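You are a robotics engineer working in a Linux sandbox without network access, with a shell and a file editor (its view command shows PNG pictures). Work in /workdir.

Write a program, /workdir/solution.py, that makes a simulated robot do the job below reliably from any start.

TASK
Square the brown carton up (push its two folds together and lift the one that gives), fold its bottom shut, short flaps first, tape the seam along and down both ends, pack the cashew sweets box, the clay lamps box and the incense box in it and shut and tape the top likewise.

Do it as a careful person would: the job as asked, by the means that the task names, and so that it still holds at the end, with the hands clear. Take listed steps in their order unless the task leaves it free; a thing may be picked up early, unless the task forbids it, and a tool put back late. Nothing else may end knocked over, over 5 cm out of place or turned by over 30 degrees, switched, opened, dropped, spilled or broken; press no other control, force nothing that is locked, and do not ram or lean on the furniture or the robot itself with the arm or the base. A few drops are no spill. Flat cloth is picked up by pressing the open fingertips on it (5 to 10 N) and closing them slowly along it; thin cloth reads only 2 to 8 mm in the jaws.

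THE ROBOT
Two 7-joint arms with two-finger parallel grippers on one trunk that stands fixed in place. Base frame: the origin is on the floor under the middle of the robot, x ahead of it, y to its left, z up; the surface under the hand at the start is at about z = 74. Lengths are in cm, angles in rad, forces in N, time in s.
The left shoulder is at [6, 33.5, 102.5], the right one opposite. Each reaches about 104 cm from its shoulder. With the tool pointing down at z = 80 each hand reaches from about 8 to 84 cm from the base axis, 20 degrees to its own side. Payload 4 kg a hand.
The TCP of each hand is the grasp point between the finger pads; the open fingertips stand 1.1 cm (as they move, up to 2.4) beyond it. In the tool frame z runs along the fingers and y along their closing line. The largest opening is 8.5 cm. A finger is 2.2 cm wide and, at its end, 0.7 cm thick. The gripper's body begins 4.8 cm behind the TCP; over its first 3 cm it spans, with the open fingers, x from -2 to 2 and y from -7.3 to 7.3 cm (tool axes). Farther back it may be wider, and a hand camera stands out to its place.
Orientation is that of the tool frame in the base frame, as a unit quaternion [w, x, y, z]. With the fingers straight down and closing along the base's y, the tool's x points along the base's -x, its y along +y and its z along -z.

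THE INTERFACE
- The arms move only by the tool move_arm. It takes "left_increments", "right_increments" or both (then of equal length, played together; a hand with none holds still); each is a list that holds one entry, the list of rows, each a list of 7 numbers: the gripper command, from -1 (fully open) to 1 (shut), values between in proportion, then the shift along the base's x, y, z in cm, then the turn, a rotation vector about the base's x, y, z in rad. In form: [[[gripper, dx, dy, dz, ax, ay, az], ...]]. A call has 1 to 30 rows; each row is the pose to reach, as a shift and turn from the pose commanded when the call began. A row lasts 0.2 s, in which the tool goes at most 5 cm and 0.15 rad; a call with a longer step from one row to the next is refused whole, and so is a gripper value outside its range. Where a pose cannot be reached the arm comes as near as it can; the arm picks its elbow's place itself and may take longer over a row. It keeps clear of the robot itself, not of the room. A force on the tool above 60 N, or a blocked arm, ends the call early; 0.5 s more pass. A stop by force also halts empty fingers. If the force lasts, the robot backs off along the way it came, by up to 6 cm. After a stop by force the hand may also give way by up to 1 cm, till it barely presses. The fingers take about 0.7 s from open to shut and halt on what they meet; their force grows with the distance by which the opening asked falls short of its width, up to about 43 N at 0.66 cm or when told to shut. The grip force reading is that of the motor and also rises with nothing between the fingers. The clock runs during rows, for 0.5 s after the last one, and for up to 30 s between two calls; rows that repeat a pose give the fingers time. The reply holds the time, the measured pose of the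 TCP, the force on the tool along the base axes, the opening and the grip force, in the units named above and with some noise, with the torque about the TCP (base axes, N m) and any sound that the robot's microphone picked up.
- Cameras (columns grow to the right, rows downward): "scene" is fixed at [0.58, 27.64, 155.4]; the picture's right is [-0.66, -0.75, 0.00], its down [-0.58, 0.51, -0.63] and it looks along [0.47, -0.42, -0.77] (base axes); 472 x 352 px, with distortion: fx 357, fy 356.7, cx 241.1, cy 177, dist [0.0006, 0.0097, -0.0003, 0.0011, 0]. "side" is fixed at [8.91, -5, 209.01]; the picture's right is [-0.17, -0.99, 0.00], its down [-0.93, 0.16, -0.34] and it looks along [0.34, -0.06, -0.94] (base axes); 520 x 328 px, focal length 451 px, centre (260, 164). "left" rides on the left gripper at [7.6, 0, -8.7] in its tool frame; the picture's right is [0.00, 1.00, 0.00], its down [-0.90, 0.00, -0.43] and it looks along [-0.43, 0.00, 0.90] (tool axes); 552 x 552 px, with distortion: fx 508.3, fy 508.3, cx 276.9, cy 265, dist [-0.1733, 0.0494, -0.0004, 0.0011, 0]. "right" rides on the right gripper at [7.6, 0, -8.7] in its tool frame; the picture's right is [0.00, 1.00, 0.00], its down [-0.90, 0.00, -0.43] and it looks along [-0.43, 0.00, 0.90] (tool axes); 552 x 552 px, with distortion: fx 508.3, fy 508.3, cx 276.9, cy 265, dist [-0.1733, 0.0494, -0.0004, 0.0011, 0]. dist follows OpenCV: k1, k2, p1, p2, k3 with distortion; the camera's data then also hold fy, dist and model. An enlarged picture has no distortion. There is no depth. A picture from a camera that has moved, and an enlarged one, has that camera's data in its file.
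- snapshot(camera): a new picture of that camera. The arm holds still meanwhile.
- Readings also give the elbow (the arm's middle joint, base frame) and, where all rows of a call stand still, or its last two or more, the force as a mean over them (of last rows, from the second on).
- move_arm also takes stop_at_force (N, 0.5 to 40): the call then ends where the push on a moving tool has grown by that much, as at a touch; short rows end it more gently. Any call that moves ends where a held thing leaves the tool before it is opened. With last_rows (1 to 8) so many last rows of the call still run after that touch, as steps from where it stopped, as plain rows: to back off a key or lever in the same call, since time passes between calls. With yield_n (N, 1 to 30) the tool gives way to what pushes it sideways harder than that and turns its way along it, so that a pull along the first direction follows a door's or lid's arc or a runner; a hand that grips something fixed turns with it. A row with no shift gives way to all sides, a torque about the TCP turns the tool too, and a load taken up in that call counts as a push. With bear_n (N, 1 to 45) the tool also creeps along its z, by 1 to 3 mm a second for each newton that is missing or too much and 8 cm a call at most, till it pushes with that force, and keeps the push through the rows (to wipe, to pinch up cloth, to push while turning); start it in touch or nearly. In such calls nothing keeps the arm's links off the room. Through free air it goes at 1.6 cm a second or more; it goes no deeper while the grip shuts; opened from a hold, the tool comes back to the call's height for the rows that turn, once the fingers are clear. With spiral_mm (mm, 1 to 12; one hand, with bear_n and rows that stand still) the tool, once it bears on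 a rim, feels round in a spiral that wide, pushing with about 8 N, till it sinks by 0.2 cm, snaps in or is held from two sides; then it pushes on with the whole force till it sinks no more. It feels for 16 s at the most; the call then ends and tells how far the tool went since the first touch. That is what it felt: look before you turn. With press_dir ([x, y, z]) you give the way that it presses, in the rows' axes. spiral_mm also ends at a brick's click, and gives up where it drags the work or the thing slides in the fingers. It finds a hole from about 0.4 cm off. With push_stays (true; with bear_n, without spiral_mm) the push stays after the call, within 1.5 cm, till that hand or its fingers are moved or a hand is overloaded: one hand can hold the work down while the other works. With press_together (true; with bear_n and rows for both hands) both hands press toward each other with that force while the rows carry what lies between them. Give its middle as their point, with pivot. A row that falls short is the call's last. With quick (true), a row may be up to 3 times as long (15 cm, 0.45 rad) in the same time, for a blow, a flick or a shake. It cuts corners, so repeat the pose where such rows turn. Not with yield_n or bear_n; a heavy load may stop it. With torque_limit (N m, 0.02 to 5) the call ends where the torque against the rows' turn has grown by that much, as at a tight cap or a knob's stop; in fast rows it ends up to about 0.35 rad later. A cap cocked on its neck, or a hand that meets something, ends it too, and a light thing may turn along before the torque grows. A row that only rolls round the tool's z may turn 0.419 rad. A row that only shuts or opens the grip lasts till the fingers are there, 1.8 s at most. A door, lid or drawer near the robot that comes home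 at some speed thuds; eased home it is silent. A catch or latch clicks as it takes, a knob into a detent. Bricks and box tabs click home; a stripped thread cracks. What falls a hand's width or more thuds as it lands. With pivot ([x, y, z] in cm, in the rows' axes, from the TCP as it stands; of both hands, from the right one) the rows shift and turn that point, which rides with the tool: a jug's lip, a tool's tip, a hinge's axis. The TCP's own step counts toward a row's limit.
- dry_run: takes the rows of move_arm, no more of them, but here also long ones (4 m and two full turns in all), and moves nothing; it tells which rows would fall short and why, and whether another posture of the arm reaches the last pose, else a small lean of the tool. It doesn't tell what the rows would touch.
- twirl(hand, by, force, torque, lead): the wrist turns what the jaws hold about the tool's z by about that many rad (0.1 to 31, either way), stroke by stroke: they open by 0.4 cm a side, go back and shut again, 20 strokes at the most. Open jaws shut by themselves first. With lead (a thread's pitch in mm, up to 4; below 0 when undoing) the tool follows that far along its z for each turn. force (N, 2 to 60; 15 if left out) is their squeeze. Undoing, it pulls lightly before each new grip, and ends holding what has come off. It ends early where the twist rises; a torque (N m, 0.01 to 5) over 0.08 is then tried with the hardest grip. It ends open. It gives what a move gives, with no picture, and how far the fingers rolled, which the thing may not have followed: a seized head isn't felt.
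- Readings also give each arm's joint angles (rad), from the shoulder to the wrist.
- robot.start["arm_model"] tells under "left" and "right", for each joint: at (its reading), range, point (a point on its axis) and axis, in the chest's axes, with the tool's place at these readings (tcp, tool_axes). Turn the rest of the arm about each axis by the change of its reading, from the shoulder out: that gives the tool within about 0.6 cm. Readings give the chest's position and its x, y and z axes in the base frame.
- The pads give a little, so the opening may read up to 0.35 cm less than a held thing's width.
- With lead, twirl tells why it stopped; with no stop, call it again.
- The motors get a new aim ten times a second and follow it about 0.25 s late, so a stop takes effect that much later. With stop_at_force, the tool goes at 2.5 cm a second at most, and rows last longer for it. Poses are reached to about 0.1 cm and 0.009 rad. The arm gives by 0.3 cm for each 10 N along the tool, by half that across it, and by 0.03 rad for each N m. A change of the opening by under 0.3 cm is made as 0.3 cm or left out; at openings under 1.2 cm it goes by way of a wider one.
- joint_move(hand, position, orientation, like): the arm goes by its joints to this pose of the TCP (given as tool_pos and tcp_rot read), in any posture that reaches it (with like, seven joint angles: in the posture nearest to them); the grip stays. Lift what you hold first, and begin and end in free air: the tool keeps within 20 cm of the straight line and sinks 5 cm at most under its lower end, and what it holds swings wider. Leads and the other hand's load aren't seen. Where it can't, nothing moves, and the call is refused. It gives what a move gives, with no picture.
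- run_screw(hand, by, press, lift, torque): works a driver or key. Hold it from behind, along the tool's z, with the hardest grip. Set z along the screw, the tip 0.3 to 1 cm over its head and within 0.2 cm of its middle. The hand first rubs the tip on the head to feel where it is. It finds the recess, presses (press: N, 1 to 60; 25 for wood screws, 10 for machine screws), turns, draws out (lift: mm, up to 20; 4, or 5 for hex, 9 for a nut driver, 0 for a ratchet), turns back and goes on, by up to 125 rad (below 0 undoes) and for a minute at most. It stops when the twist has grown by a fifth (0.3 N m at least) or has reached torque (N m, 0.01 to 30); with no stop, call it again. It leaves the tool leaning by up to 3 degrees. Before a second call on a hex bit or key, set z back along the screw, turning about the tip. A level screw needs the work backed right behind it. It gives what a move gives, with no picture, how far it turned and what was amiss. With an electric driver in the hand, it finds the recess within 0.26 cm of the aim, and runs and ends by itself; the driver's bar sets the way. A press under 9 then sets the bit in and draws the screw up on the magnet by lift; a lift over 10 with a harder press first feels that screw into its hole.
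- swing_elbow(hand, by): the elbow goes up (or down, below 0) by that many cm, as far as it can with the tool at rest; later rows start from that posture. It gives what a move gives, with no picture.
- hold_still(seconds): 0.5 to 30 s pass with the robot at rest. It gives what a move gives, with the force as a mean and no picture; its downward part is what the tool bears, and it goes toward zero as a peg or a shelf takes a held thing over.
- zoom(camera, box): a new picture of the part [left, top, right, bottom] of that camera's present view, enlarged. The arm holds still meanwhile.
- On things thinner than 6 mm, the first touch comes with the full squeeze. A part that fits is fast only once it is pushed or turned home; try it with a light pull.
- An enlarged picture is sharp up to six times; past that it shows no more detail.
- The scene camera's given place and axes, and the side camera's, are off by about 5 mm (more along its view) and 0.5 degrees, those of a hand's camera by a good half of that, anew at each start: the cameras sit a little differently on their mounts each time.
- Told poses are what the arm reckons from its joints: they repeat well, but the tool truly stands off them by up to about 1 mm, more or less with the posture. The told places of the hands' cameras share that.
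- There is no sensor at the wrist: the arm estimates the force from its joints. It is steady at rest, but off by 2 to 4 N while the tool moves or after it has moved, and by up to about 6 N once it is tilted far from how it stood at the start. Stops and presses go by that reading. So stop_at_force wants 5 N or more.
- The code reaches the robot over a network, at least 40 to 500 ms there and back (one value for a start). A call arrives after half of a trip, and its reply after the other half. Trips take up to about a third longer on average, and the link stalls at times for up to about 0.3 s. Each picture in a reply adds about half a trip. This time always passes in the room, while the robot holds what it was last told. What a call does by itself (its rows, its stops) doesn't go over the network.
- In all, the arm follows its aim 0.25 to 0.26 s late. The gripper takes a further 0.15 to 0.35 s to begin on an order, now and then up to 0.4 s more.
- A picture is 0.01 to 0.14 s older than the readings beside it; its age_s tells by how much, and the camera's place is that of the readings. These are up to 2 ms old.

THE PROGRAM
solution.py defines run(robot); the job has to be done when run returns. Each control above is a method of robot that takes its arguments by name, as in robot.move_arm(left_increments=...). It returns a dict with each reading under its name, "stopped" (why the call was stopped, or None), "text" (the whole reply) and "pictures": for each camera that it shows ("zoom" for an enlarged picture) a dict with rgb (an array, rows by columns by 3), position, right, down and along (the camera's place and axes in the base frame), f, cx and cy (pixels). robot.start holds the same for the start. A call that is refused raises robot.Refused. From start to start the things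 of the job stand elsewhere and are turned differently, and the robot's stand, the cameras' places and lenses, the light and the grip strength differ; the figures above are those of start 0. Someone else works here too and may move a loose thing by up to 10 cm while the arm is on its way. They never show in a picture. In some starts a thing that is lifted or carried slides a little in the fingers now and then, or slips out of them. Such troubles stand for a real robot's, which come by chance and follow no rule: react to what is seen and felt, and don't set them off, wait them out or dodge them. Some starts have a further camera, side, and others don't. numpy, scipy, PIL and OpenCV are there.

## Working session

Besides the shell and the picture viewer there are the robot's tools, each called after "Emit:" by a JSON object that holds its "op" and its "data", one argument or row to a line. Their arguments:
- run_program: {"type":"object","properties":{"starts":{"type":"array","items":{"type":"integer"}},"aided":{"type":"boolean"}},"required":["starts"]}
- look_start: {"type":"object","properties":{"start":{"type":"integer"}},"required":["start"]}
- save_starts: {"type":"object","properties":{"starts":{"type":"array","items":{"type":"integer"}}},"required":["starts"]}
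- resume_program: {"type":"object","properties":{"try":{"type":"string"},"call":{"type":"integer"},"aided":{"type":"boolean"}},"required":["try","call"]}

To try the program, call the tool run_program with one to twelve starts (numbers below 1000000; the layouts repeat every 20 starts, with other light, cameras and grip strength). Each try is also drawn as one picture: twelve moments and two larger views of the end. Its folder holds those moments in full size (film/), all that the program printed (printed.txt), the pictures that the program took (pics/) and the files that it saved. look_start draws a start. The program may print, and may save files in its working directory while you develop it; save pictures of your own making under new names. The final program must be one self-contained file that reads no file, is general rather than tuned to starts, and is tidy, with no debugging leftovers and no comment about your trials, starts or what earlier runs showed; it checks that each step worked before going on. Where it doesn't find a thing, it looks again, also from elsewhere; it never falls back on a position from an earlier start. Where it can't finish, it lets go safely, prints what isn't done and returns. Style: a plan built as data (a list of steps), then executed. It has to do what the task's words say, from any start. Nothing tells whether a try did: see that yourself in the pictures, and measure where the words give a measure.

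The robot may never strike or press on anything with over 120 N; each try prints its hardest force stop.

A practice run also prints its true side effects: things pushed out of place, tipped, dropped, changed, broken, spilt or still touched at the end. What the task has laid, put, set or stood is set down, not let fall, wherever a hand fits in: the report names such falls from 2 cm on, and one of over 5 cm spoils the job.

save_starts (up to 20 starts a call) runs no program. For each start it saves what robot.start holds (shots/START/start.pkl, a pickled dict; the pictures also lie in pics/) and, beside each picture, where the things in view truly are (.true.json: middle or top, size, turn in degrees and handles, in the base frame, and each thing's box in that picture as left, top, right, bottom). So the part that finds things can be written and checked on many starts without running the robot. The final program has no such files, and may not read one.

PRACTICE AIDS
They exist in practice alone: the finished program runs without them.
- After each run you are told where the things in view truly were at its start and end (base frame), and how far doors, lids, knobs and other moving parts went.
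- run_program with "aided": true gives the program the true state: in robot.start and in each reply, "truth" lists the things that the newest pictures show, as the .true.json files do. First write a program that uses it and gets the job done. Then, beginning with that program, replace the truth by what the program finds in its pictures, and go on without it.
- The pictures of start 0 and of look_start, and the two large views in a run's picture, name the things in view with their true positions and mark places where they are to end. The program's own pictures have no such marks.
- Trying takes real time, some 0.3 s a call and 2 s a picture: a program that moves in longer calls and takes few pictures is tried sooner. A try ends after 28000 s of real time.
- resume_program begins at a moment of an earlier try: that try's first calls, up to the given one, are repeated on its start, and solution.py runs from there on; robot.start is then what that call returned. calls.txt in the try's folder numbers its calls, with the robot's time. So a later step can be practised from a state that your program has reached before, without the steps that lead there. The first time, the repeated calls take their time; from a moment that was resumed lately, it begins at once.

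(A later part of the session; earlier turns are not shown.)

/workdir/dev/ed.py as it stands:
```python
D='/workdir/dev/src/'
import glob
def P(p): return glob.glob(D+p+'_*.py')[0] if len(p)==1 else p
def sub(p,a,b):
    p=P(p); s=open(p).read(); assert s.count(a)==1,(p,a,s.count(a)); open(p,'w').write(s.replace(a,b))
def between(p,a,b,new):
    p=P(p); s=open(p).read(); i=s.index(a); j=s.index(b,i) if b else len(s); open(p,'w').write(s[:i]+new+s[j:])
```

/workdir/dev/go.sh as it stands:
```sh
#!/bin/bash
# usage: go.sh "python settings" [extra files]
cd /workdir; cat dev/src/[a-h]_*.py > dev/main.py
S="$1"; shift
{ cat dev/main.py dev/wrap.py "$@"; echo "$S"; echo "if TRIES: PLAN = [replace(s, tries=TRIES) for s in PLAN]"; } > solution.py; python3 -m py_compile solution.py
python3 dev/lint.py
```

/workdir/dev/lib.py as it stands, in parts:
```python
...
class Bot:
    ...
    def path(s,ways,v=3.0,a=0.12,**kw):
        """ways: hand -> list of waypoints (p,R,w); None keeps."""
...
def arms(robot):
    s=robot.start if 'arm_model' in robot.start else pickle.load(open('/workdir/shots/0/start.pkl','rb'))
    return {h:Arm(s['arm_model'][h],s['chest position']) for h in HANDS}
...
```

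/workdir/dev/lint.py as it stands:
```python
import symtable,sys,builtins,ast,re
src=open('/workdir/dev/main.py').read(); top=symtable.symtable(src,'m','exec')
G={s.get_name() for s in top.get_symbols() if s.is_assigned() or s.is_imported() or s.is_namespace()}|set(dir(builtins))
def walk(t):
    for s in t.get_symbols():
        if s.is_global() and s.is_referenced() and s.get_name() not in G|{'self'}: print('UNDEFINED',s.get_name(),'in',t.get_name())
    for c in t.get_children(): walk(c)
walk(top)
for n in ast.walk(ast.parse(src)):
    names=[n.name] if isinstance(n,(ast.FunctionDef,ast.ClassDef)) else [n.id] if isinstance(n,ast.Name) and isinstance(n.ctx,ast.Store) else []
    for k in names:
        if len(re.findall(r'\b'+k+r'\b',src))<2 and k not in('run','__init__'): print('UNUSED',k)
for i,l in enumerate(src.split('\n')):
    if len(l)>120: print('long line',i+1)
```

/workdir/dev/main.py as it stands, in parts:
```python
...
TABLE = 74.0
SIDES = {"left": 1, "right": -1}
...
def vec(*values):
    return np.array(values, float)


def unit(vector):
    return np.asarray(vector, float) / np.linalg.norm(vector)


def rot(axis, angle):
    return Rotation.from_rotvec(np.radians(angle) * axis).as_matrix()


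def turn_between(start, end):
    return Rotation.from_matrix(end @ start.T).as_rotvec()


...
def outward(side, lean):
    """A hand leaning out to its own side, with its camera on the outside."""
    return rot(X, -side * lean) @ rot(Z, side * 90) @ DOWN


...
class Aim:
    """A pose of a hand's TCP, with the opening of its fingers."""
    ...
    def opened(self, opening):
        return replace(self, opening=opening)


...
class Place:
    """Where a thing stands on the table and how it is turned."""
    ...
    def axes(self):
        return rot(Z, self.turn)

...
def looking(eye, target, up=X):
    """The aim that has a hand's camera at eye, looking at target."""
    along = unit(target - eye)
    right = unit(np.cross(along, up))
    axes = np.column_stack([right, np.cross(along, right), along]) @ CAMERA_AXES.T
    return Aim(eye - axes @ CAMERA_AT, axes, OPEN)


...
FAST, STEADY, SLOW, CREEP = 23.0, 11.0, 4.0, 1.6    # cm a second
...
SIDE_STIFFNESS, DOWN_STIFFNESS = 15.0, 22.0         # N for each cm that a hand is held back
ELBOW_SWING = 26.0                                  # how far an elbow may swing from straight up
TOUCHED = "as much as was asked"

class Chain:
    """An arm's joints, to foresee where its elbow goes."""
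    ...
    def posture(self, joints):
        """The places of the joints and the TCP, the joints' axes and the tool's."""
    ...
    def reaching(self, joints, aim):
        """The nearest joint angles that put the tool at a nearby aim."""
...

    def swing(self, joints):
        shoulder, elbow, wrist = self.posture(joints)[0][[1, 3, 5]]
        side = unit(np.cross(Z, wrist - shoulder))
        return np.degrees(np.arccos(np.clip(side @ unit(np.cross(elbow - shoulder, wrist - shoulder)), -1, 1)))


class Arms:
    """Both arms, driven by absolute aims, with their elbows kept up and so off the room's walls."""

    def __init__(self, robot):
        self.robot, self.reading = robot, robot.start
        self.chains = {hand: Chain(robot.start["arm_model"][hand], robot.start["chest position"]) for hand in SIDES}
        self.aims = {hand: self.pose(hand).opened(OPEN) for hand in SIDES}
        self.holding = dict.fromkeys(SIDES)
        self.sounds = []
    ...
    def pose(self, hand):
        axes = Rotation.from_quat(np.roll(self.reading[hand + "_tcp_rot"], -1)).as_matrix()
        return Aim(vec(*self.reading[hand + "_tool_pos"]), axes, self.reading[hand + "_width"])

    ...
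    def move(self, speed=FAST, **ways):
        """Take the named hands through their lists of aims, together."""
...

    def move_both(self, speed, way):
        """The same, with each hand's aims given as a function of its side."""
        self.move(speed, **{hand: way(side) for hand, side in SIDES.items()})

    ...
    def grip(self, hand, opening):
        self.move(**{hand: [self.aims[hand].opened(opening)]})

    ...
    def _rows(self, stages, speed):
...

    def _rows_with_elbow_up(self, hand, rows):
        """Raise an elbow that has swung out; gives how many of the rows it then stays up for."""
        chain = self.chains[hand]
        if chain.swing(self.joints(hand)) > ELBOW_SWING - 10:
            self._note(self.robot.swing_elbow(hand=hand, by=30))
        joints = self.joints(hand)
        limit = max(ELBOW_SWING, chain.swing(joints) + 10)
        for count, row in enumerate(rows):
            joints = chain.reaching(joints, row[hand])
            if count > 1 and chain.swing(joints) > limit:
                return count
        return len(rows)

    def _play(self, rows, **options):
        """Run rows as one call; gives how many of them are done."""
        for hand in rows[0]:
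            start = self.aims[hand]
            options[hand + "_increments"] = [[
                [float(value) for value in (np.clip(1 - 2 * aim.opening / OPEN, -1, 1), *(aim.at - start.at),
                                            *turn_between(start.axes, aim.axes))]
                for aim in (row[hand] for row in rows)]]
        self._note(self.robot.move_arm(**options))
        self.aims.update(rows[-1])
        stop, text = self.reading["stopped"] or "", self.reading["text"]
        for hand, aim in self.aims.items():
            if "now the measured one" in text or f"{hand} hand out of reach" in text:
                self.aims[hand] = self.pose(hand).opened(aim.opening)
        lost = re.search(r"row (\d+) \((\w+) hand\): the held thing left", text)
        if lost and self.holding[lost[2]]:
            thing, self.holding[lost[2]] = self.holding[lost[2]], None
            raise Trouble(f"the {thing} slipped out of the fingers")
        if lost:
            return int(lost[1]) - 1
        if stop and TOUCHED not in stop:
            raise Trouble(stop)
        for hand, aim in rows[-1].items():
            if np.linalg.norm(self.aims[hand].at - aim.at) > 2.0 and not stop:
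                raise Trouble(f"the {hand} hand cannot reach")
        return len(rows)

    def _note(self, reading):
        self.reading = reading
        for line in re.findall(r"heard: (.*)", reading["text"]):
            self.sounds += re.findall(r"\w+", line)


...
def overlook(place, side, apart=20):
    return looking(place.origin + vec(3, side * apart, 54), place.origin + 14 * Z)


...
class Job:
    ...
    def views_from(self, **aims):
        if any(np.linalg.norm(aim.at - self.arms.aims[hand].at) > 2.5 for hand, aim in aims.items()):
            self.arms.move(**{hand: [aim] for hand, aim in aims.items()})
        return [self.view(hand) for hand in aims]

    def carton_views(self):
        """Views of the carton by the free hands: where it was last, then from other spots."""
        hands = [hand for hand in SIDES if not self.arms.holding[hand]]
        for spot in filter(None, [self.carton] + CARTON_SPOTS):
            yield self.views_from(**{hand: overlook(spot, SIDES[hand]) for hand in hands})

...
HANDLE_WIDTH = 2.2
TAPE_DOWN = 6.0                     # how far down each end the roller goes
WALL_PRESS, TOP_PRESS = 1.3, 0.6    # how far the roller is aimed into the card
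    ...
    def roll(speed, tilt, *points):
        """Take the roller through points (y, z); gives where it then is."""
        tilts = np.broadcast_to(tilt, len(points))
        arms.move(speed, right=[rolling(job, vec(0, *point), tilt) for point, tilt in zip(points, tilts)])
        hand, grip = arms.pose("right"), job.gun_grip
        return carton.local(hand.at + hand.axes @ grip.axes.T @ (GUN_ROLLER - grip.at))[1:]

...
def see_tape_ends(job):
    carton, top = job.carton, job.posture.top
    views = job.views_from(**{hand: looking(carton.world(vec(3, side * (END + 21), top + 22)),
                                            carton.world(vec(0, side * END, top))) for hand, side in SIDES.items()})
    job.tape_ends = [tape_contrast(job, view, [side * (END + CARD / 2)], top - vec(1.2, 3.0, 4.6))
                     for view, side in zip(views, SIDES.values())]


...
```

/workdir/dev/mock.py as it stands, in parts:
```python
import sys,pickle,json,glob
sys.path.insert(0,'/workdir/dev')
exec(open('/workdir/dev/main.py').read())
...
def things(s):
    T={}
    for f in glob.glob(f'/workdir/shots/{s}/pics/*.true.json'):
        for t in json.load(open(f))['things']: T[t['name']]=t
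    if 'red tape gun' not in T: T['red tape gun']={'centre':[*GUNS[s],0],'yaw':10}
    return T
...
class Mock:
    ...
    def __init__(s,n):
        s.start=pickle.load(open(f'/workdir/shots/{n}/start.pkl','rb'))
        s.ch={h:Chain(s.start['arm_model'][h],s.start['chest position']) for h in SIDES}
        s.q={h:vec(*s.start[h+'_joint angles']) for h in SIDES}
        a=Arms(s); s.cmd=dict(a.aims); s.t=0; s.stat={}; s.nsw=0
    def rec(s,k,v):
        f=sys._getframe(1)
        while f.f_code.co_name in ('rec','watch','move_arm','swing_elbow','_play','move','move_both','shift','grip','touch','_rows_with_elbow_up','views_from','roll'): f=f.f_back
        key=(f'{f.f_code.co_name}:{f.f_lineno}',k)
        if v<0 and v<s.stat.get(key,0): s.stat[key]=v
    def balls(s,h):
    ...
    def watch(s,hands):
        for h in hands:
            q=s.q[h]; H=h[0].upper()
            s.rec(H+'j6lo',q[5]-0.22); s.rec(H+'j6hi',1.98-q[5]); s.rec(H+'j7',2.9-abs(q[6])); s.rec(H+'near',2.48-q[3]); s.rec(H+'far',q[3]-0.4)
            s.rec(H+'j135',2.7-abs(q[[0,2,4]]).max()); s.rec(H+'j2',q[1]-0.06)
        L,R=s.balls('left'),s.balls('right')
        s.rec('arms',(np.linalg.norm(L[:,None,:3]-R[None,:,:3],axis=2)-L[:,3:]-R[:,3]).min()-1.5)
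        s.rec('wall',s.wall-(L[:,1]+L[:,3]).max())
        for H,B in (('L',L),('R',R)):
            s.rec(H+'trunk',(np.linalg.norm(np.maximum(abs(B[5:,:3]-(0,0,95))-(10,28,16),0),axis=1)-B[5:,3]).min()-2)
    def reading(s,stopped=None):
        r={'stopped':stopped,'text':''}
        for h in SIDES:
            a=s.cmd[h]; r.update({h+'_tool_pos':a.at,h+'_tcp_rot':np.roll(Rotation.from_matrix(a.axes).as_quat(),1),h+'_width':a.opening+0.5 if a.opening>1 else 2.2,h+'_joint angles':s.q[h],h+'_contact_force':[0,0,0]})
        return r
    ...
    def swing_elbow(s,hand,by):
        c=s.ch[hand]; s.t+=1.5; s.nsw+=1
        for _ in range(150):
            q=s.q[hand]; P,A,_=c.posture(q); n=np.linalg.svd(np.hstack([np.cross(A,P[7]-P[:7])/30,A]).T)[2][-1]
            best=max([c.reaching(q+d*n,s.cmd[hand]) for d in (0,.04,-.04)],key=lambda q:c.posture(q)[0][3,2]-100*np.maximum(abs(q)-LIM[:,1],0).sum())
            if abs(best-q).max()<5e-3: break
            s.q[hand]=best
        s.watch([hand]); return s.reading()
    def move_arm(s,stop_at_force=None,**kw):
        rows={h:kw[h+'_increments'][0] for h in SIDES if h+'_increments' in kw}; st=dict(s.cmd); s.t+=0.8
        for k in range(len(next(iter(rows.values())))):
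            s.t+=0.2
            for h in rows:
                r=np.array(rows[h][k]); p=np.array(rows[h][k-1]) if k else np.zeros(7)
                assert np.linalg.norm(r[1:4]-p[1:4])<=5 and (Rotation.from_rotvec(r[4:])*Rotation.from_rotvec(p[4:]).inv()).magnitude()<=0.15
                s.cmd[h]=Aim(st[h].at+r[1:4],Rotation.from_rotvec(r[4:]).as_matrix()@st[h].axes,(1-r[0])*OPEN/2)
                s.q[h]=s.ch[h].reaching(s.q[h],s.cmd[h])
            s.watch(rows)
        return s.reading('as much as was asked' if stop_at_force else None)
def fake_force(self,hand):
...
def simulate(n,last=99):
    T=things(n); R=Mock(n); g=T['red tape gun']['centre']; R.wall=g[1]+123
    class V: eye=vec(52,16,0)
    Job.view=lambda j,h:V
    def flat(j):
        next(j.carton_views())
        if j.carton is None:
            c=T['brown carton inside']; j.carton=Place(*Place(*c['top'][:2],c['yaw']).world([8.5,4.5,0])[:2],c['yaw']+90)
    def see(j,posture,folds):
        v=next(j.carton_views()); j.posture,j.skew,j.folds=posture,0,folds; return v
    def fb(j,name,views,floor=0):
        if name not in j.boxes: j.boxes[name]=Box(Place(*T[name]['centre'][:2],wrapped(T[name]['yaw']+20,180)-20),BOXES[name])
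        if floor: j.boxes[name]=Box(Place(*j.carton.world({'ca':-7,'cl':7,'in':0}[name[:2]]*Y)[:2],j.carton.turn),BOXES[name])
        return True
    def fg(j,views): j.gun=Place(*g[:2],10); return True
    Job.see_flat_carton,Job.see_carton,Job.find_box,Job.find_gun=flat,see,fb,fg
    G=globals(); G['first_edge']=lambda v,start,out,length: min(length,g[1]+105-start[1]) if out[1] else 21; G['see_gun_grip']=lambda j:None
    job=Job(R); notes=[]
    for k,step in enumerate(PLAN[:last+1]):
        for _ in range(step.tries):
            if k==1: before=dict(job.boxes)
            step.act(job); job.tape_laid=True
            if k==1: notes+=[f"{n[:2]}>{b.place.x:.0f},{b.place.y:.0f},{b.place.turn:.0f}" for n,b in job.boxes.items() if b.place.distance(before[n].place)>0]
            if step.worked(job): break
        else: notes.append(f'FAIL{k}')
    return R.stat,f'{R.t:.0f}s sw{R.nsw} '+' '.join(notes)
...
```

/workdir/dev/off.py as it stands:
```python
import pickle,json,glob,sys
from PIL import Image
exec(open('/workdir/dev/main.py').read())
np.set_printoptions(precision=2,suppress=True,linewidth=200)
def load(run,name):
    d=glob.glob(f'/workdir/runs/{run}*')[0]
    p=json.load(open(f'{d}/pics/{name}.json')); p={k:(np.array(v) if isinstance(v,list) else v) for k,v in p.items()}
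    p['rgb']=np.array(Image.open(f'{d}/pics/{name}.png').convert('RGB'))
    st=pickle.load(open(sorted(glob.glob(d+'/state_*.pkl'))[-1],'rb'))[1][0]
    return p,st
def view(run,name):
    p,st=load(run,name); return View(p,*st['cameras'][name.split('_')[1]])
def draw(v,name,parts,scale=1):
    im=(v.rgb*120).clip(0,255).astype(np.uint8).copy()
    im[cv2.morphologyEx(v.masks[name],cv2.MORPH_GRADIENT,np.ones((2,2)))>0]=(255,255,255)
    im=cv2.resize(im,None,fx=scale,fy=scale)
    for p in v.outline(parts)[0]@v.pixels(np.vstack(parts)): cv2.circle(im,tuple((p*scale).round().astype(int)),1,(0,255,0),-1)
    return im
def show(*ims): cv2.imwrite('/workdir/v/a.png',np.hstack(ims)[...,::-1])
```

View /workdir/v/a.png

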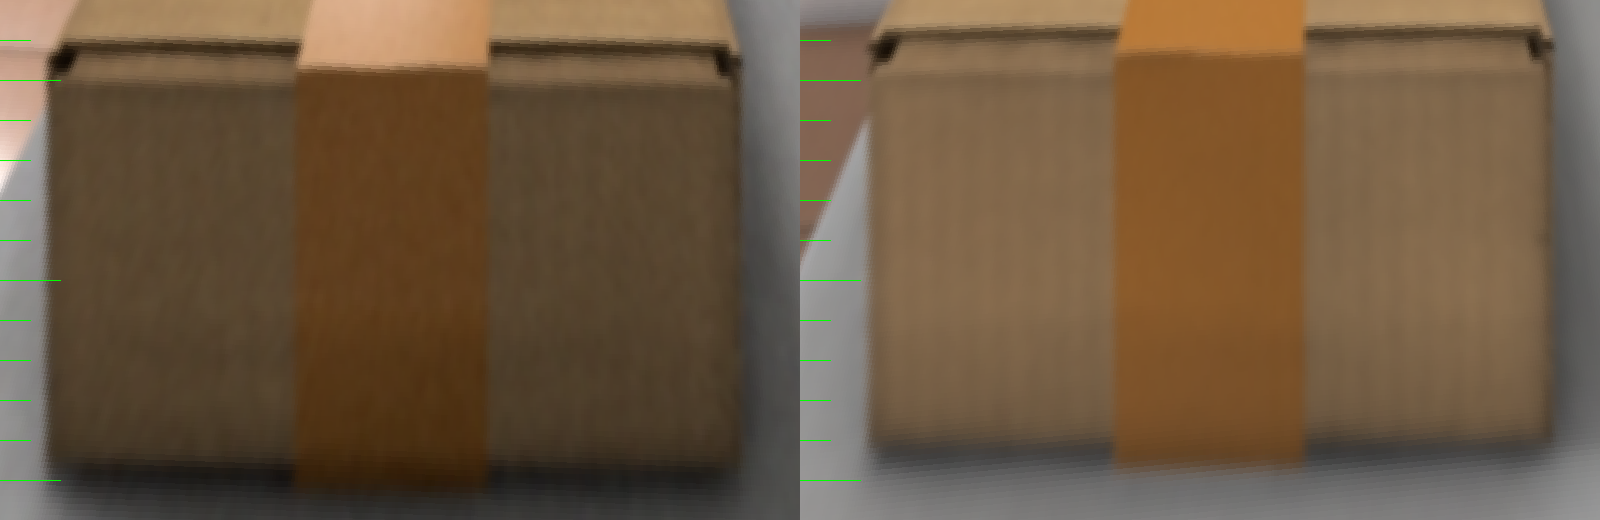

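```bash
cd /workdir; grep -h "seen find_gun" runs/03[23]_start5/log.txt runs/028_start10/log.txt | head -3; python3 - <<'E'
import sys; sys.path.insert(0,'/workdir/dev')
from ed import *
sub('g','TAPE_DOWN = 6.0 ','TAPE_DOWN = 4.7 ')
sub('g','vec(1.2, 3.0, 4.6)','vec(1.0, 2.6, 4.2)')
M='/workdir/dev/mock.py'
sub(M,'''    def see(j,posture,folds):
        v=next(j.carton_views()); j.posture,j.skew,j.folds=posture,0,folds; return v''','''    def see(j,posture,*folds):
        v=next(j.carton_views()); j.posture,j.skew,j.folds=posture,0,folds[-1]; return v''')
sub(M,"G['see_gun_grip']=lambda j:None","G['see_gun_grip']=lambda j:None; G['tape_contrast']=lambda *a:np.ones(3)")
sub(M,"s.reading('as much as was asked' if stop_at_force else None)","s.reading('as much as was asked' if stop_at_force and stop_at_force!=8 else None)")
E
dev/go.sh "" >/dev/null; time python3 dev/mock.py -v 2>&1 | tail -60
```

```text
   seen find_gun True (38.7,-60.4,11.0) err(-0.24,0.24,1.0)
   seen find_gun True (38.7,-60.3,11.0) err(-0.20,0.28,1.0)
pack:813 Lj135-1.37@2x6 Lj2-1.08@2x2 Lj6lo-1.60@3x5 Lj7-1.51@19x5
pack:817 Lj135-1.37@2x6 Lj2-1.33@2x2 Lj6lo-1.61@19x5 Lj7-1.50@14x5 Ltrunk-5.50@19x1
pack:818 Lj135-1.36@2x6 Lj2-1.33@2x2 Lj6lo-1.97@19x5 Lj7-1.49@14x5 Ltrunk-5.50@19x1
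look_inside:822 Lj135-1.63@17x6 Lj2-1.08@2x2 Lj6lo-2.26@19x5 Lj7-2.64@5x5 Ltrunk-1.48@14x2
slide_aside:843 Lj135-1.17@17x4 Lj2-1.01@2x2 Lj6lo-2.42@14x5 Lj7-2.71@5x5 Ltrunk-5.07@14x2
slide_aside:844 Lj135-1.11@17x4 Lj2-1.24@2x2 Lj7-2.71@5x6 Lj6lo-2.19@14x5 Ltrunk-7.50@14x2
slide_aside:845 Lj7-2.69@3x6 Lj135-1.11@17x4 Lj2-1.29@2x2 Lj6lo-1.97@14x5 Ltrunk-7.50@14x2
slide_aside:847 Lj7-2.72@3x6 Lj135-1.16@17x4 Lj2-1.33@2x2 Lj6lo-1.68@14x5 Ltrunk-5.06@14x2
slide_aside:848 Lj7-2.73@5x6 Lj135-1.14@17x4 Lj2-1.33@2x2 Lj6lo-2.00@14x5 Ltrunk-4.82@14x2
lay_straight:876 Rj2-0.21@19x10 Lj6lo-1.17@2x2 Lj135-0.52@2x2 Lj7-1.09@3x1
lay_straight:878 Lj6lo-0.85@2x2 Lj135-0.52@2x2 Lj7-0.67@3x1
lay_straight:881 Lj6lo-0.80@2x2 Lj135-0.52@2x2 Lj7-0.65@3x1
lay_straight:883 Lj6lo-0.88@2x2 Lj135-0.52@2x2 Lj7-0.68@3x1
square_up:896 Rj2-0.27@5x18 Lj6lo-1.20@2x2 Lj135-0.49@2x2 Lj7-1.00@3x1 Lj2-0.05@19x4
square_up:898 Lj6lo-0.92@2x2 Lj135-0.33@2x2 Lj7-0.72@3x1
square_up:900 Lj6lo-0.87@2x2 Lj135-0.33@2x2 Lj7-0.71@3x1
swing_up:927 Lj6lo-1.09@3x2 Lj135-0.44@2x2 Lj7-0.71@3x2
square_up:933 Lj6lo-1.34@2x2 Lj7-0.36@3x2 Lj135-0.25@2x2
clamp:951 Lj6lo-2.25@5x20 Rj6hi-0.06@1x5 Lj7-2.04@3x6 Lj135-2.58@2x5 Lj2-1.25@2x2
tumble:971 Lj2-1.25@2x18 Rj2-0.33@5x19 Rj6hi-0.29@1x20 Lj6lo-2.82@14x6 Lj135-2.49@2x6 Lj7-2.17@3x6
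tumble:974 Rj6hi-0.20@1x13 Lj6lo-2.28@5x6 Lj7-2.09@3x6 Lj135-2.55@2x2 Lj2-1.21@2x2
tumble:976 Rj6hi-0.16@1x11 Lj6lo-1.85@3x6 Lj135-1.32@2x2 Lj2-1.07@2x2 Lj7-1.92@3x4
tumble:977 Rj6hi-0.17@1x12 Lj6lo-1.86@3x6 Lj135-1.31@2x2 Lj2-1.05@17x2 Lj7-1.90@3x1
tumble:978 Rj6hi-0.20@11x19 Lj6lo-2.06@3x6 Lj135-1.29@2x2 Lj2-0.91@17x2 Lj7-2.04@3x5
press_down:990 Lj6lo-1.41@3x20 Lj135-1.56@17x6 Lj2-1.24@2x2 Lj7-2.11@3x5 Ltrunk-0.34@19x1
fold_flaps:1023 Lj2-0.55@2x18 Rj2-0.31@14x19 Lj6lo-1.56@14x6 Lj135-1.61@17x6 Lj7-1.48@14x5
fold_flaps:1026 arms-0.04@15x20 Lj6lo-1.36@2x6 Lj135-1.46@17x6 Lj2-0.78@2x2 Lj7-1.48@3x5
fold_flaps:1028 arms-0.05@15x20 Lj6lo-1.62@19x6 Lj135-1.46@17x5 Lj2-0.79@2x2 Lj7-1.49@3x5 Ltrunk-4.47@19x1
fold_flaps:1029 Ltrunk-4.47@19x1
fold_flaps:1030 Ltrunk-4.47@19x1
fold_flaps:1031 Ltrunk-4.47@19x1
fold_flaps:1032 Lj6lo-1.69@19x6 Lj135-1.50@17x5 Lj2-0.76@2x2 Lj7-1.48@3x5 Ltrunk-4.47@19x1
fold_flaps:1033 Lj6lo-2.06@19x6 Lj135-1.52@17x5 Lj2-0.66@2x2 Lj7-2.43@3x5 Ltrunk-4.47@19x1
fold_flaps:1034 Lj6lo-1.39@19x6 Lj135-1.28@17x2 Lj2-0.70@2x2 Lj7-2.29@3x5
fold_flaps:1040 Lj6lo-1.20@2x6 Lj135-1.23@17x2 Lj2-0.68@2x2 Lj7-2.25@3x5
swivel:1058 Lj2-1.15@2x18 Rj2-0.23@14x18 Lj6lo-1.71@19x20 Lj135-1.45@17x6 Lj7-1.56@3x5 Ltrunk-5.42@19x1
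swivel:1060 Lj6lo-1.22@17x18 Lj135-1.18@2x5 Lj7-1.50@14x6 Lj2-1.25@2x2
swivel:1061 Lj6lo-1.23@2x18 Lj7-0.93@14x6 Lj135-1.12@2x5 Lj2-1.22@2x2
swivel:1062 Lj6lo-1.49@2x7 Lj7-1.25@14x6 Lj135-0.98@2x6 Lj2-1.19@2x3
take_gun:1119 Rj2-0.23@14x18
take_gun:1126 Rj7-0.22@17x9 Rnear-0.03@12x1
take_gun:1127 Rj7-0.37@12x15 Rnear-0.03@12x1
take_gun:1129 Rj7-0.37@12x15 Rnear-0.03@12x1
take_gun:1134 Rj7-0.35@12x15 Rnear-0.04@12x1
take_gun:1135 Rj6hi-0.15@10x19 Rj7-0.22@19x7 Rnear-0.03@12x1 Rj2-0.07@12x1
return_gun:1148 Rj7-0.30@17x11 Rj6hi-0.05@10x7 Rj2-0.06@12x1 Rnear-0.03@12x1
return_gun:1150 Rj7-0.34@17x11 Rnear-0.03@12x1
tape_seam:1174 Lj6lo-1.57@3x6 Lj135-1.54@17x6 Lj2-1.08@2x2 Lj7-1.73@17x5
tape_seam:1177 arms-4.15@4x18 Rj6hi-0.12@8x14 Ltrunk-0.34@19x1
tape_seam:1180 arms-4.04@4x18 Ltrunk-0.34@19x1
tape_seam:1181 arms-3.37@4x18 Ltrunk-0.34@19x1
tape_seam:1183 arms-2.33@5x15 Ltrunk-0.34@19x1
tape_seam:1185 Lj6lo-1.56@19x6 Lj135-1.56@17x5 Lj2-1.25@2x2 Lj7-1.82@17x5 arms-1.15@5x5 Ltrunk-7.50@19x1
tape_seam:1186 Lj6lo-1.58@19x20 Lj135-2.24@17x5 Lj2-1.20@2x2 Lj7-2.25@17x5 Ltrunk-7.50@19x3 arms-0.45@19x1
tape_seam:1191 Rj2-0.04@12x4
tape_seam:1197 Rj2-0.03@12x4
tape_seam:1198 Rj2-0.06@12x5
tape_seam:1199 Lj6lo-0.80@12x19 Lj135-0.57@2x5 Lj2-1.17@2x2 Lj7-0.10@5x3
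tape_seam:1200 Lj6lo-0.68@12x20 Rj6hi-0.15@10x18 Lj135-0.55@2x5 Lj2-1.10@2x2 Lj7-0.09@3x3
see_tape_ends:1221 Lj2-0.64@19x18 Rj2-0.32@5x18 Lj6lo-1.71@14x5 Lj7-0.98@3x5 Lj135-0.48@3x3grep: runs/028_start10/log.txt: No such file or directory

real	0m42.198s
user	1m15.565s
sys	0m0.088s
```

```bash
cd /workdir; cat > dev/cal.py <<'E'
exec(open('/workdir/dev/off.py').read())
st=pickle.load(open('/workdir/shots/0/start.pkl','rb'))
ch={h:Chain(st['arm_model'][h],st['chest position']) for h in SIDES}
E=[]
for f in sorted(glob.glob('/workdir/runs/*/moves.pkl')):
    for h,q0,rows,q1 in pickle.load(open(f,'rb')):
        q=q0; lo=9
        for at,ax in rows: q=ch[h].reaching(q,Aim(at,ax,0)); lo=min(lo,q[5])
        E.append((abs(q-q1).max(),h,len(rows),q0,q1,q-q1,lo))
print(len(E),np.percentile([e[0] for e in E],[50,80,90,97,100]))
for e in sorted(E,key=lambda e:-e[0])[:6]: print(*e[1:])
print(sorted(round(float(e[4][5]),2) for e in E)[:25])
E
python3 dev/cal.py; python3 - <<'E'
import pickle
for s in range(20):
    st=pickle.load(open(f'/workdir/shots/{s}/start.pkl','rb')); print(s,st['chest position'],end='; ')
E
```

```text
383 [0.02 0.03 0.05 0.23 1.11]
right 7 [-0.71  0.72  0.07  1.07 -0.55  2.05 -0.2 ] [-1.1   0.95 -1.04  0.85 -0.01  2.05 -0.73] [ 0.37 -0.19  1.11  0.05 -0.57  0.12  0.47] 2.103149366757031
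left 9 [ 0.9   0.46  0.17  1.88  1.5  -0.3  -1.33] [ 1.51  0.94  2.11  1.42  1.66 -1.76 -3.06] [-0.09 -0.64 -1.1  -0.07  0.98  0.67 -0.56] -1.0854901059926423
left 4 [ 1.12  0.64  0.37  1.95  2.07 -0.34 -2.98] [ 1.73  1.02  1.75  1.82  1.77 -1.45 -2.94] [-0.32 -0.58 -0.99 -0.01  0.72  0.73 -0.48] -0.7109397979880859
right 5 [-0.7   0.46  0.11  1.55 -0.52  0.94  1.25] [-1.38  0.96 -0.73  1.87 -0.84  0.18  2.  ] [ 0.2  -0.11  0.31  0.03 -0.56  0.21  0.45] 0.395149857853073
right 5 [-0.66  0.45  0.15  1.57 -0.55  0.94  1.27] [-1.38  0.96 -0.74  1.89 -0.95  0.16  2.11] [ 0.25 -0.13  0.41  0.   -0.48  0.3   0.35] 0.4580659396831361
left 4 [ 0.73  0.11  0.36  1.47 -0.34  1.05 -0.38] [-0.08  0.19  0.03  1.9  -0.97  0.98  0.52] [ 0.39  0.    0.46  0.01 -0.07  0.08  0.05] 0.9462639407821413
[-1.76, -1.61, -1.59, -1.45, -1.43, -1.07, -0.6, -0.59, -0.58, -0.58, -0.54, -0.48, -0.41, -0.3, -0.26, -0.26, -0.25, -0.25, -0.24, -0.24, -0.24, -0.22, -0.21, -0.2, -0.19]
0 [0.01, -0.0, 102.46]; 1 [-0.01, 0.01, 102.5]; 2 [-0.0, 0.0, 102.5]; 3 [-0.01, -0.02, 102.48]; 4 [-0.01, -0.02, 102.46]; 5 [-0.01, -0.01, 102.48]; 6 [-0.01, 0.0, 102.48]; 7 [0.01, -0.01, 102.49]; 8 [0.0, -0.01, 102.5]; 9 [0.01, 0.01, 102.48]; 10 [0.01, -0.01, 102.48]; 11 [0.0, 0.01, 102.48]; 12 [-0.02, 0.0, 102.47]; 13 [-0.0, 0.0, 102.5]; 14 [0.02, 0.02, 102.48]; 15 [0.01, 0.02, 102.47]; 16 [0.01, -0.01, 102.49]; 17 [-0.0, 0.01, 102.49]; 18 [-0.02, 0.01, 102.48]; 19 [-0.02, 0.0, 102.49]; 
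```

```bash
cd /workdir; python3 - <<'E'
import sys; sys.path.insert(0,'/workdir/dev')
from ed import *
sub('c','''ELBOW_SWING = 26.0                                  # how far an elbow may swing from straight up
''','''EASY_JOINTS = (0.0, 0.5, 0.0, 1.4, 0.0, 1.3, 1.0)
''')
between('c','    def swing(self, joints):','class Arms','''    def elbow_astray(self, joints):
        """By how many degrees the elbow has swung too far from straight up; toward the left wall it has less room."""
        shoulder, elbow, wrist = self.posture(joints)[0][[1, 3, 5]]
        side = unit(np.cross(Z, wrist - shoulder))
        swing = np.degrees(np.arccos(np.clip(side @ unit(np.cross(elbow - shoulder, wrist - shoulder)), -1, 1)))
        return swing - np.interp(elbow[1], [38, 46], [45, 24])


def is_wound(joints):
    return joints[5] < 0 or max(abs(joints[[0, 2, 4]])) > 2.0 or abs(joints[6]) > 3.0


''')
between('c','    def _rows_with_elbow_up','    def _play','''    def _rows_with_elbow_up(self, hand, rows):
        """Raise an elbow that has swung out; gives how many of the rows it then stays up for."""
        chain = self.chains[hand]
        if chain.elbow_astray(self.joints(hand)) > -8:
            self._note(self.robot.swing_elbow(hand=hand, by=30))
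        limit = max(0, chain.elbow_astray(self.joints(hand)) + 8)
        for count, joints in enumerate(self._foreseen(hand, rows)):
            if count > 1 and chain.elbow_astray(joints) > limit:
                return count
        return len(rows)

    def _foreseen(self, hand, rows):
        joints = self.joints(hand)
        for row in rows:
            joints = self.chains[hand].reaching(joints, row[hand])
            yield joints

''')
sub('c','''    def move_both(self''','''    def travel(self, **aims):
        """Go through free air; an arm whose wrist would end flipped or wound up goes by its joints."""
        for hand, aim in aims.items():
            *_, joints = self._foreseen(hand, self._rows([{hand: aim}], FAST))
            if is_wound(joints):
                orientation = np.roll(Rotation.from_matrix(aim.axes).as_quat(), 1)
                self._note(self.robot.joint_move(hand=hand, position=aim.at.tolist(),
                                                 orientation=orientation.tolist(), like=list(EASY_JOINTS)))
                self.aims[hand] = self.pose(hand).opened(self.aims[hand].opening)
        self.move(**{hand: [aim] for hand, aim in aims.items()})

    def move_both(self''')
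sub('c','''        self.move(**{hand: [self.aims[hand].opened(opening)]})''','''        self._play([{hand: self.aims[hand].opened(opening)}])''')
sub('d','''            self.arms.move(**{hand: [aim] for hand, aim in aims.items()})''','''            self.arms.travel(**aims)''')
sub('d','''looking(place.origin + vec(3, side * apart, 54), place.origin + 14 * Z)''','''looking(vec(56, place.y + side * apart, TABLE + 53), place.origin + 14 * Z)''')
M='/workdir/dev/mock.py'
between(M,"            s.rec(H+'j6lo'","        L,R=","""            s.rec(H+'j6',2.02-abs(q[5])); s.rec(H+'j7',2.95-abs(q[6])); s.rec(H+'near',2.48-q[3]); s.rec(H+'far',q[3]-0.4)
            s.rec(H+'j135',2.7-abs(q[[0,2,4]]).max()); s.rec(H+'flip',q[5]+0.55)
""")
sub(M,"    def move_arm(s,","""    def joint_move(s,hand,position,orientation,like):
        c=s.ch[hand]; s.t+=3; s.rec(hand[0].upper()+'JM',-1)
        aim=s.cmd[hand]=Aim(np.array(position),Rotation.from_quat(np.roll(orientation,-1)).as_matrix(),s.cmd[hand].opening)
        q=np.array(like); P,_,R=c.posture(q); tv=turn_between(R,aim.axes)
        for t in np.linspace(0,1,25): q=c.reaching(q+0.2*(like-q),Aim(P[7]+t*(aim.at-P[7]),Rotation.from_rotvec(t*tv).as_matrix()@R,0))
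        s.q[hand]=c.reaching(q,aim); s.watch([hand]); return s.reading()
    def move_arm(s,""")
sub(M,"'views_from','roll')","'views_from','roll','travel','joint_move')")
sub(M,"        if v<0 and v<s.stat.get(key,0): s.stat[key]=v","""        if v<0 and v<s.stat.get(key,0) and (key in s.stat or s.t-s.lastbad.get(k,-99)>6): s.stat[key]=v
        if v<0: s.lastbad[k]=s.t""")
sub(M,"s.stat={};","s.stat={}; s.lastbad={};")
E
dev/go.sh "" >/dev/null; time python3 dev/mock.py 2>&1 | tail -60
```

```text
0 654s sw4 ca>38,22,0 cl>52,25,-90 in>65,19,-90 FAIL15
1 652s sw4 ca>39,26,0 cl>57,30,0 in>59,20,0 FAIL15
2 661s sw7 ca>42,22,0 cl>60,22,0 in>69,31,0 FAIL15
3 658s sw3 ca>41,31,0 cl>54,25,-90 in>63,19,-90 FAIL15
4 668s sw4 ca>40,25,-90 cl>51,25,-90 in>67,19,-90 FAIL15
5 661s sw5 ca>37,25,-90 cl>52,30,0 in>52,20,0 FAIL15
6 656s sw4 ca>39,25,0 cl>57,30,0 in>59,20,0 FAIL15
7 652s sw3 ca>39,40,0 cl>44,25,-90 in>59,20,0 FAIL15
8 649s sw4 ca>47,32,0 cl>48,22,0 in>68,20,0 FAIL15
9 653s sw3 ca>61,31,0 cl>47,25,-90 in>62,20,0 FAIL15
10 658s sw7 ca>47,22,0 cl>65,30,0 in>69,20,0 FAIL15
11 658s sw3 ca>41,31,0 cl>66,18,-90 in>51,20,0 FAIL15
12 648s sw6 cl>65,40,-90 in>37,38,-90 FAIL15
13 650s sw4 ca>38,27,-90 cl>50,27,-90 in>65,23,0 FAIL15
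14 663s sw4 ca>40,31,0 cl>39,42,0 in>60,19,-90 FAIL15
15 641s sw4 ca>38,27,-90 cl>67,39,0 FAIL15
16 656s sw3 ca>38,22,0 cl>51,25,-90 in>63,19,-90 FAIL15
17 656s sw4 ca>39,32,-90 cl>54,31,0 in>67,26,-90 FAIL15
18 641s sw5 cl>60,24,0 in>69,33,0 FAIL15
19 659s sw3 ca>40,32,0 cl>39,22,0 in>58,19,-90 FAIL15
carton_views:621 LJM-1.00@0x20 Rj6-0.08@11x2
see_boxes:662 LJM-1.00@3x1
see_gun:677 RJM-1.00@12x4
survey:696 Rj7-0.10@10x7 Lj7-0.10@17x3
take_box:763 Lj135-0.28@3x1 Lflip-0.87@3x1 Lj7-0.74@3x1 Lfar-0.03@15x1
set_down:787 Rj7-0.08@3x5
clear_site:806 Lflip-0.06@2x1 Lnear-0.04@3x1 Lj135-0.26@3x1
tumble:992 Rj6-0.47@5x20 Lj6-0.37@12x20
tumble:995 Rj6-0.26@11x9
tumble:999 Lj6-0.09@12x13 Rj6-0.04@16x6
press_down:1011 Lflip-0.04@17x3
fold_flaps:1047 arms-0.04@15x20
take_gun:1147 Rj7-0.47@12x6 Rnear-0.02@12x1 Rflip-0.23@17x2
take_gun:1148 Rj7-0.15@18x6
take_gun:1156 Rj6-0.16@10x14 Rj135-0.10@19x2 Rj7-0.31@17x3 Rflip-1.41@19x1
return_gun:1169 Rj7-0.54@12x10 Rnear-0.02@12x1
tape_seam:1198 Rj6-0.12@1x10 arms-6.50@1x17 Rj7-1.08@19x1 Rflip-1.41@19x1
tape_seam:1202 Rj6-0.04@10x1
tape_seam:1207 Lj135-0.39@1x15 Lnear-0.10@1x1 Ltrunk-2.10@1x5 Lflip-0.40@12x6
tape_seam:1212 Rj7-1.05@17x3 Rflip-1.32@19x3 Rj135-0.18@19x1
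tape_seam:1213 Rj135-0.03@18x1
tape_seam:1218 Rj7-0.30@17x3
tape_seam:1219 Rj135-0.03@18x1
tape_seam:1220 Lflip-0.23@10x6 Lj135-0.31@17x15
tape_seam:1221 Rj6-0.21@10x15
see_tape_ends:1242 Lnear-0.01@14x3
real	0m37.056s
user	1m7.566s
sys	0m0.170s
```

```bash
cd /workdir; cat > dev/kin.py <<'E'
exec(open('/workdir/dev/off.py').read())
_st=pickle.load(open('/workdir/shots/0/start.pkl','rb'))
CH={h:Chain(_st['arm_model'][h],_st['chest position']) for h in SIDES}
HAND=np.array([(0,0,1.5,1.2),(0,4.5,-4,2.2),(0,-4.5,-4,2.2),(0,0,-9,4.5),(7.6,0,-9.8,2.8),(0,0,-14,4.3),(0,0,-20,4.3),(0,0,-26,4.5)])
_P=CH['left'].posture(CH['left'].zero)[0]; UA,FA,HL=[np.linalg.norm(_P[a]-_P[b]) for a,b in((1,3),(3,5),(5,7))]
SH={h:CH[h].posture(CH[h].zero)[0][1] for h in SIDES}
def _geo(h,aim,sw):
    S=SH[h]; W=aim.at-HL*aim.axes[:,2]; d=np.linalg.norm(W-S); u=(W-S)/d
    n=rot(u,sw)@unit(np.cross(Z,u)); up=np.cross(u,n); a=(UA**2-FA**2+d*d)/(2*d); E=S+a*u+np.sqrt(max(0,UA**2-a*a))*up
    f=unit(W-E); dn=np.cross(n,f); z=aim.axes[:,2]
    j6=np.arccos(np.clip(f@z,-1,1)); j5=np.arctan2(z@n,z@dn)
    x=Rotation.from_rotvec(unit(np.cross(z,f))*j6).apply(aim.axes[:,0]); roll=np.arctan2(x@n,-x@dn)
    return S,E,W,d,-j5,j6,-roll+np.pi/2
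def ik(h,aim,sw=0):
    """d, j2, j5, j6, j7 with the elbow swung by sw"""
    S,E,W,d,j5,j6,r=_geo(h,aim,sw); hz=unit((W-S)*(1,1,0))
    return vec(d,np.arctan2((E-S)@hz,(E-S)[2]),j5,j6,(r-j5+np.pi)%(2*np.pi)-np.pi)
def balls(h,aim,sw=0):
    S,E,W=_geo(h,aim,sw)[:3]; t=np.linspace(0,1,7)[:,None]
    return np.vstack([np.c_[S+t*(E-S),[6]*7][2:],np.c_[E+t*(W-E),[5.5]*7],np.c_[aim.at+HAND[:,:3]@aim.axes.T,HAND[:,3]]])
def gap(L,R): return (np.linalg.norm(L[:,None,:3]-R[None,:,:3],axis=2)-L[:,3:]-R[:,3]).min()
E
cat > /tmp/a.py <<'E'
exec(open('/workdir/dev/kin.py').read())
for h,q0,rows,q1 in pickle.load(open('/workdir/runs/041_start8/moves.pkl','rb'))[::25]: print(h,q1,ik(h,Aim(*rows[-1],0)))
print('tumble: rows pitch; cols x=38,51')
for h,side in SIDES.items():
  for lean in (55,68):
    for p in (-60,-45,-30,45,60,75):
        print(h,lean,p,*[ik(h,Place(x,-10).aim(vec(0,side*12.9,z),rot(Y,p)@outward(side,lean),4.0))[[0,2,3,4]] for x in (38,51) for z in (9,17)])
E
python3 /tmp/a.py; python3 - <<'E'
import sys; sys.argv=['']; exec(open('/workdir/dev/mock.py').read().split("if __name__")[0])
print([(s,*np.round(things(s)['red tape gun']['centre'][:2]).astype(int).tolist()) for s in range(20)])
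E
```

```text
right [-0.68  0.2  -0.1   1.44 -0.77  1.53  0.48] [55.8   0.2  -0.79  1.54  2.66]
left [ 0.79  0.73  0.38  1.59 -1.07  0.87 -1.38] [52.55  0.72  0.78  0.69 -1.55]
right [-1.1   0.88 -0.3   1.91 -1.55  0.46  2.6 ] [43.3   0.85 -1.65  0.67  2.28]
left [ 0.9   0.46  0.17  1.88  1.5  -0.3  -1.33] [44.78  0.47  1.58  0.22  0.19]
tumble: rows pitch; cols x=38,51
left 55 -60 [18.79  2.31  1.94 -1.25] [16.06  2.36  1.76 -1.55] [30.44  2.28  1.44 -1.66] [28.84  2.25  1.31 -1.76]
left 55 -45 [19.84  2.32  1.56 -1.7 ] [19.01  2.28  1.31 -1.9 ] [32.34  2.16  1.18 -1.81] [31.84  2.06  1.06 -1.84]
left 55 -30 [22.99  2.18  1.21 -1.89] [23.34  2.03  1.03 -1.94] [35.82  1.93  1.   -1.82] [36.05  1.77  0.93 -1.78]
left 55 45 [46.02  1.07  1.3  -1.8 ] [45.67  1.04  1.39 -1.88] [58.9   1.    1.5  -1.97] [58.63  1.    1.56 -2.07]
left 55 60 [49.65  1.03  1.46 -1.95] [48.68  1.02  1.53 -2.05] [62.41  1.02  1.67 -2.25] [61.65  1.03  1.73 -2.36]
left 55 75 [52.59  1.03  1.61 -2.15] [50.96  1.03  1.67 -2.26] [65.15  1.07  1.83 -2.6 ] [63.85  1.09  1.86 -2.71]
left 68 -60 [25.07  1.95  1.62 -0.63] [21.92  1.95  1.55 -0.81] [36.75  1.92  1.42 -1.08] [34.68  1.9   1.37 -1.18]
left 68 -45 [25.59  1.94  1.47 -0.99] [23.41  1.9   1.39 -1.15] [37.79  1.85  1.31 -1.29] [36.35  1.8   1.26 -1.37]
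left 68 -30 [27.25  1.87  1.33 -1.25] [25.84  1.8   1.26 -1.37] [39.79  1.73  1.22 -1.44] [38.83  1.66  1.2  -1.5 ]
left 68 45 [42.2   1.26  1.34 -1.9 ] [40.91  1.23  1.39 -1.99] [54.87  1.2   1.47 -2.14] [53.89  1.19  1.51 -2.23]
left 68 60 [44.8   1.21  1.43 -2.07] [43.12  1.19  1.48 -2.17] [57.35  1.19  1.58 -2.38] [56.05  1.19  1.62 -2.48]
left 68 75 [46.94  1.19  1.53 -2.27] [44.81  1.18  1.57 -2.37] [59.31  1.2   1.68 -2.66] [57.64  1.21  1.71 -2.76]
right 55 -60 [25.02 -1.48  1.19  2.88] [23.04 -1.39  1.22  2.96] [34.73 -1.62  1.28 -2.7 ] [33.33 -1.56  1.28 -2.61]
right 55 -45 [25.84 -1.45  1.09 -3.02] [25.21 -1.31  1.15 -2.98] [36.43 -1.52  1.16 -2.48] [35.98 -1.43  1.18 -2.44]
right 55 -30 [28.37 -1.33  1.03 -2.77] [28.65 -1.18  1.12 -2.76] [39.58 -1.34  1.09 -2.37] [39.78 -1.24  1.15 -2.34]
right 55 45 [49.05 -0.69  1.48 -2.16] [48.72 -0.68  1.6  -2.07] [61.36 -0.75  1.72 -1.76] [61.09 -0.77  1.81 -1.64]
right 55 60 [52.49 -0.66  1.63 -1.97] [51.57 -0.67  1.73 -1.87] [64.74 -0.77  1.9  -1.46] [64.01 -0.8   1.97 -1.33]
right 55 75 [55.28 -0.67  1.78 -1.75] [53.74 -0.68  1.86 -1.65] [67.4  -0.84  2.07 -1.07] [66.14 -0.86  2.11 -0.96]
right 68 -60 [32.37 -1.22  1.27  2.66] [30.   -1.18  1.34  2.74] [42.16 -1.37  1.4  -2.99] [40.36 -1.34  1.43 -2.9 ]
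right 68 -45 [32.79 -1.19  1.23  2.95] [31.12 -1.14  1.31  3.03] [43.08 -1.3   1.34 -2.77] [41.82 -1.27  1.38 -2.68]
right 68 -30 [34.13 -1.14  1.21 -3.07] [33.01 -1.08  1.3  -3.  ] [44.86 -1.22  1.32 -2.58] [44.01 -1.19  1.38 -2.49]
right 68 45 [47.02 -0.8   1.49 -2.09] [45.87 -0.8   1.59 -1.99] [58.72 -0.9   1.69 -1.6 ] [57.8  -0.91  1.76 -1.49]
right 68 60 [49.38 -0.78  1.59 -1.87] [47.86 -0.78  1.68 -1.77] [61.05 -0.9   1.8  -1.33] [59.82 -0.92  1.86 -1.21]
right 68 75 [51.33 -0.77  1.68 -1.64] [49.39 -0.78  1.76 -1.54] [62.9  -0.92  1.9  -1.02] [61.32 -0.95  1.95 -0.9 ]
[(0, 49, -61), (1, 44, -56), (2, 54, -56), (3, 44, -56), (4, 54, -56), (5, 39, -61), (6, 44, -61), (7, 44, -56), (8, 59, -61), (9, 49, -61), (10, 59, -66), (11, 44, -66), (12, 49, -46), (13, 49, -51), (14, 39, -56), (15, 49, -51), (16, 44, -61), (17, 54, -46), (18, 54, -51), (19, 39, -56)]
```

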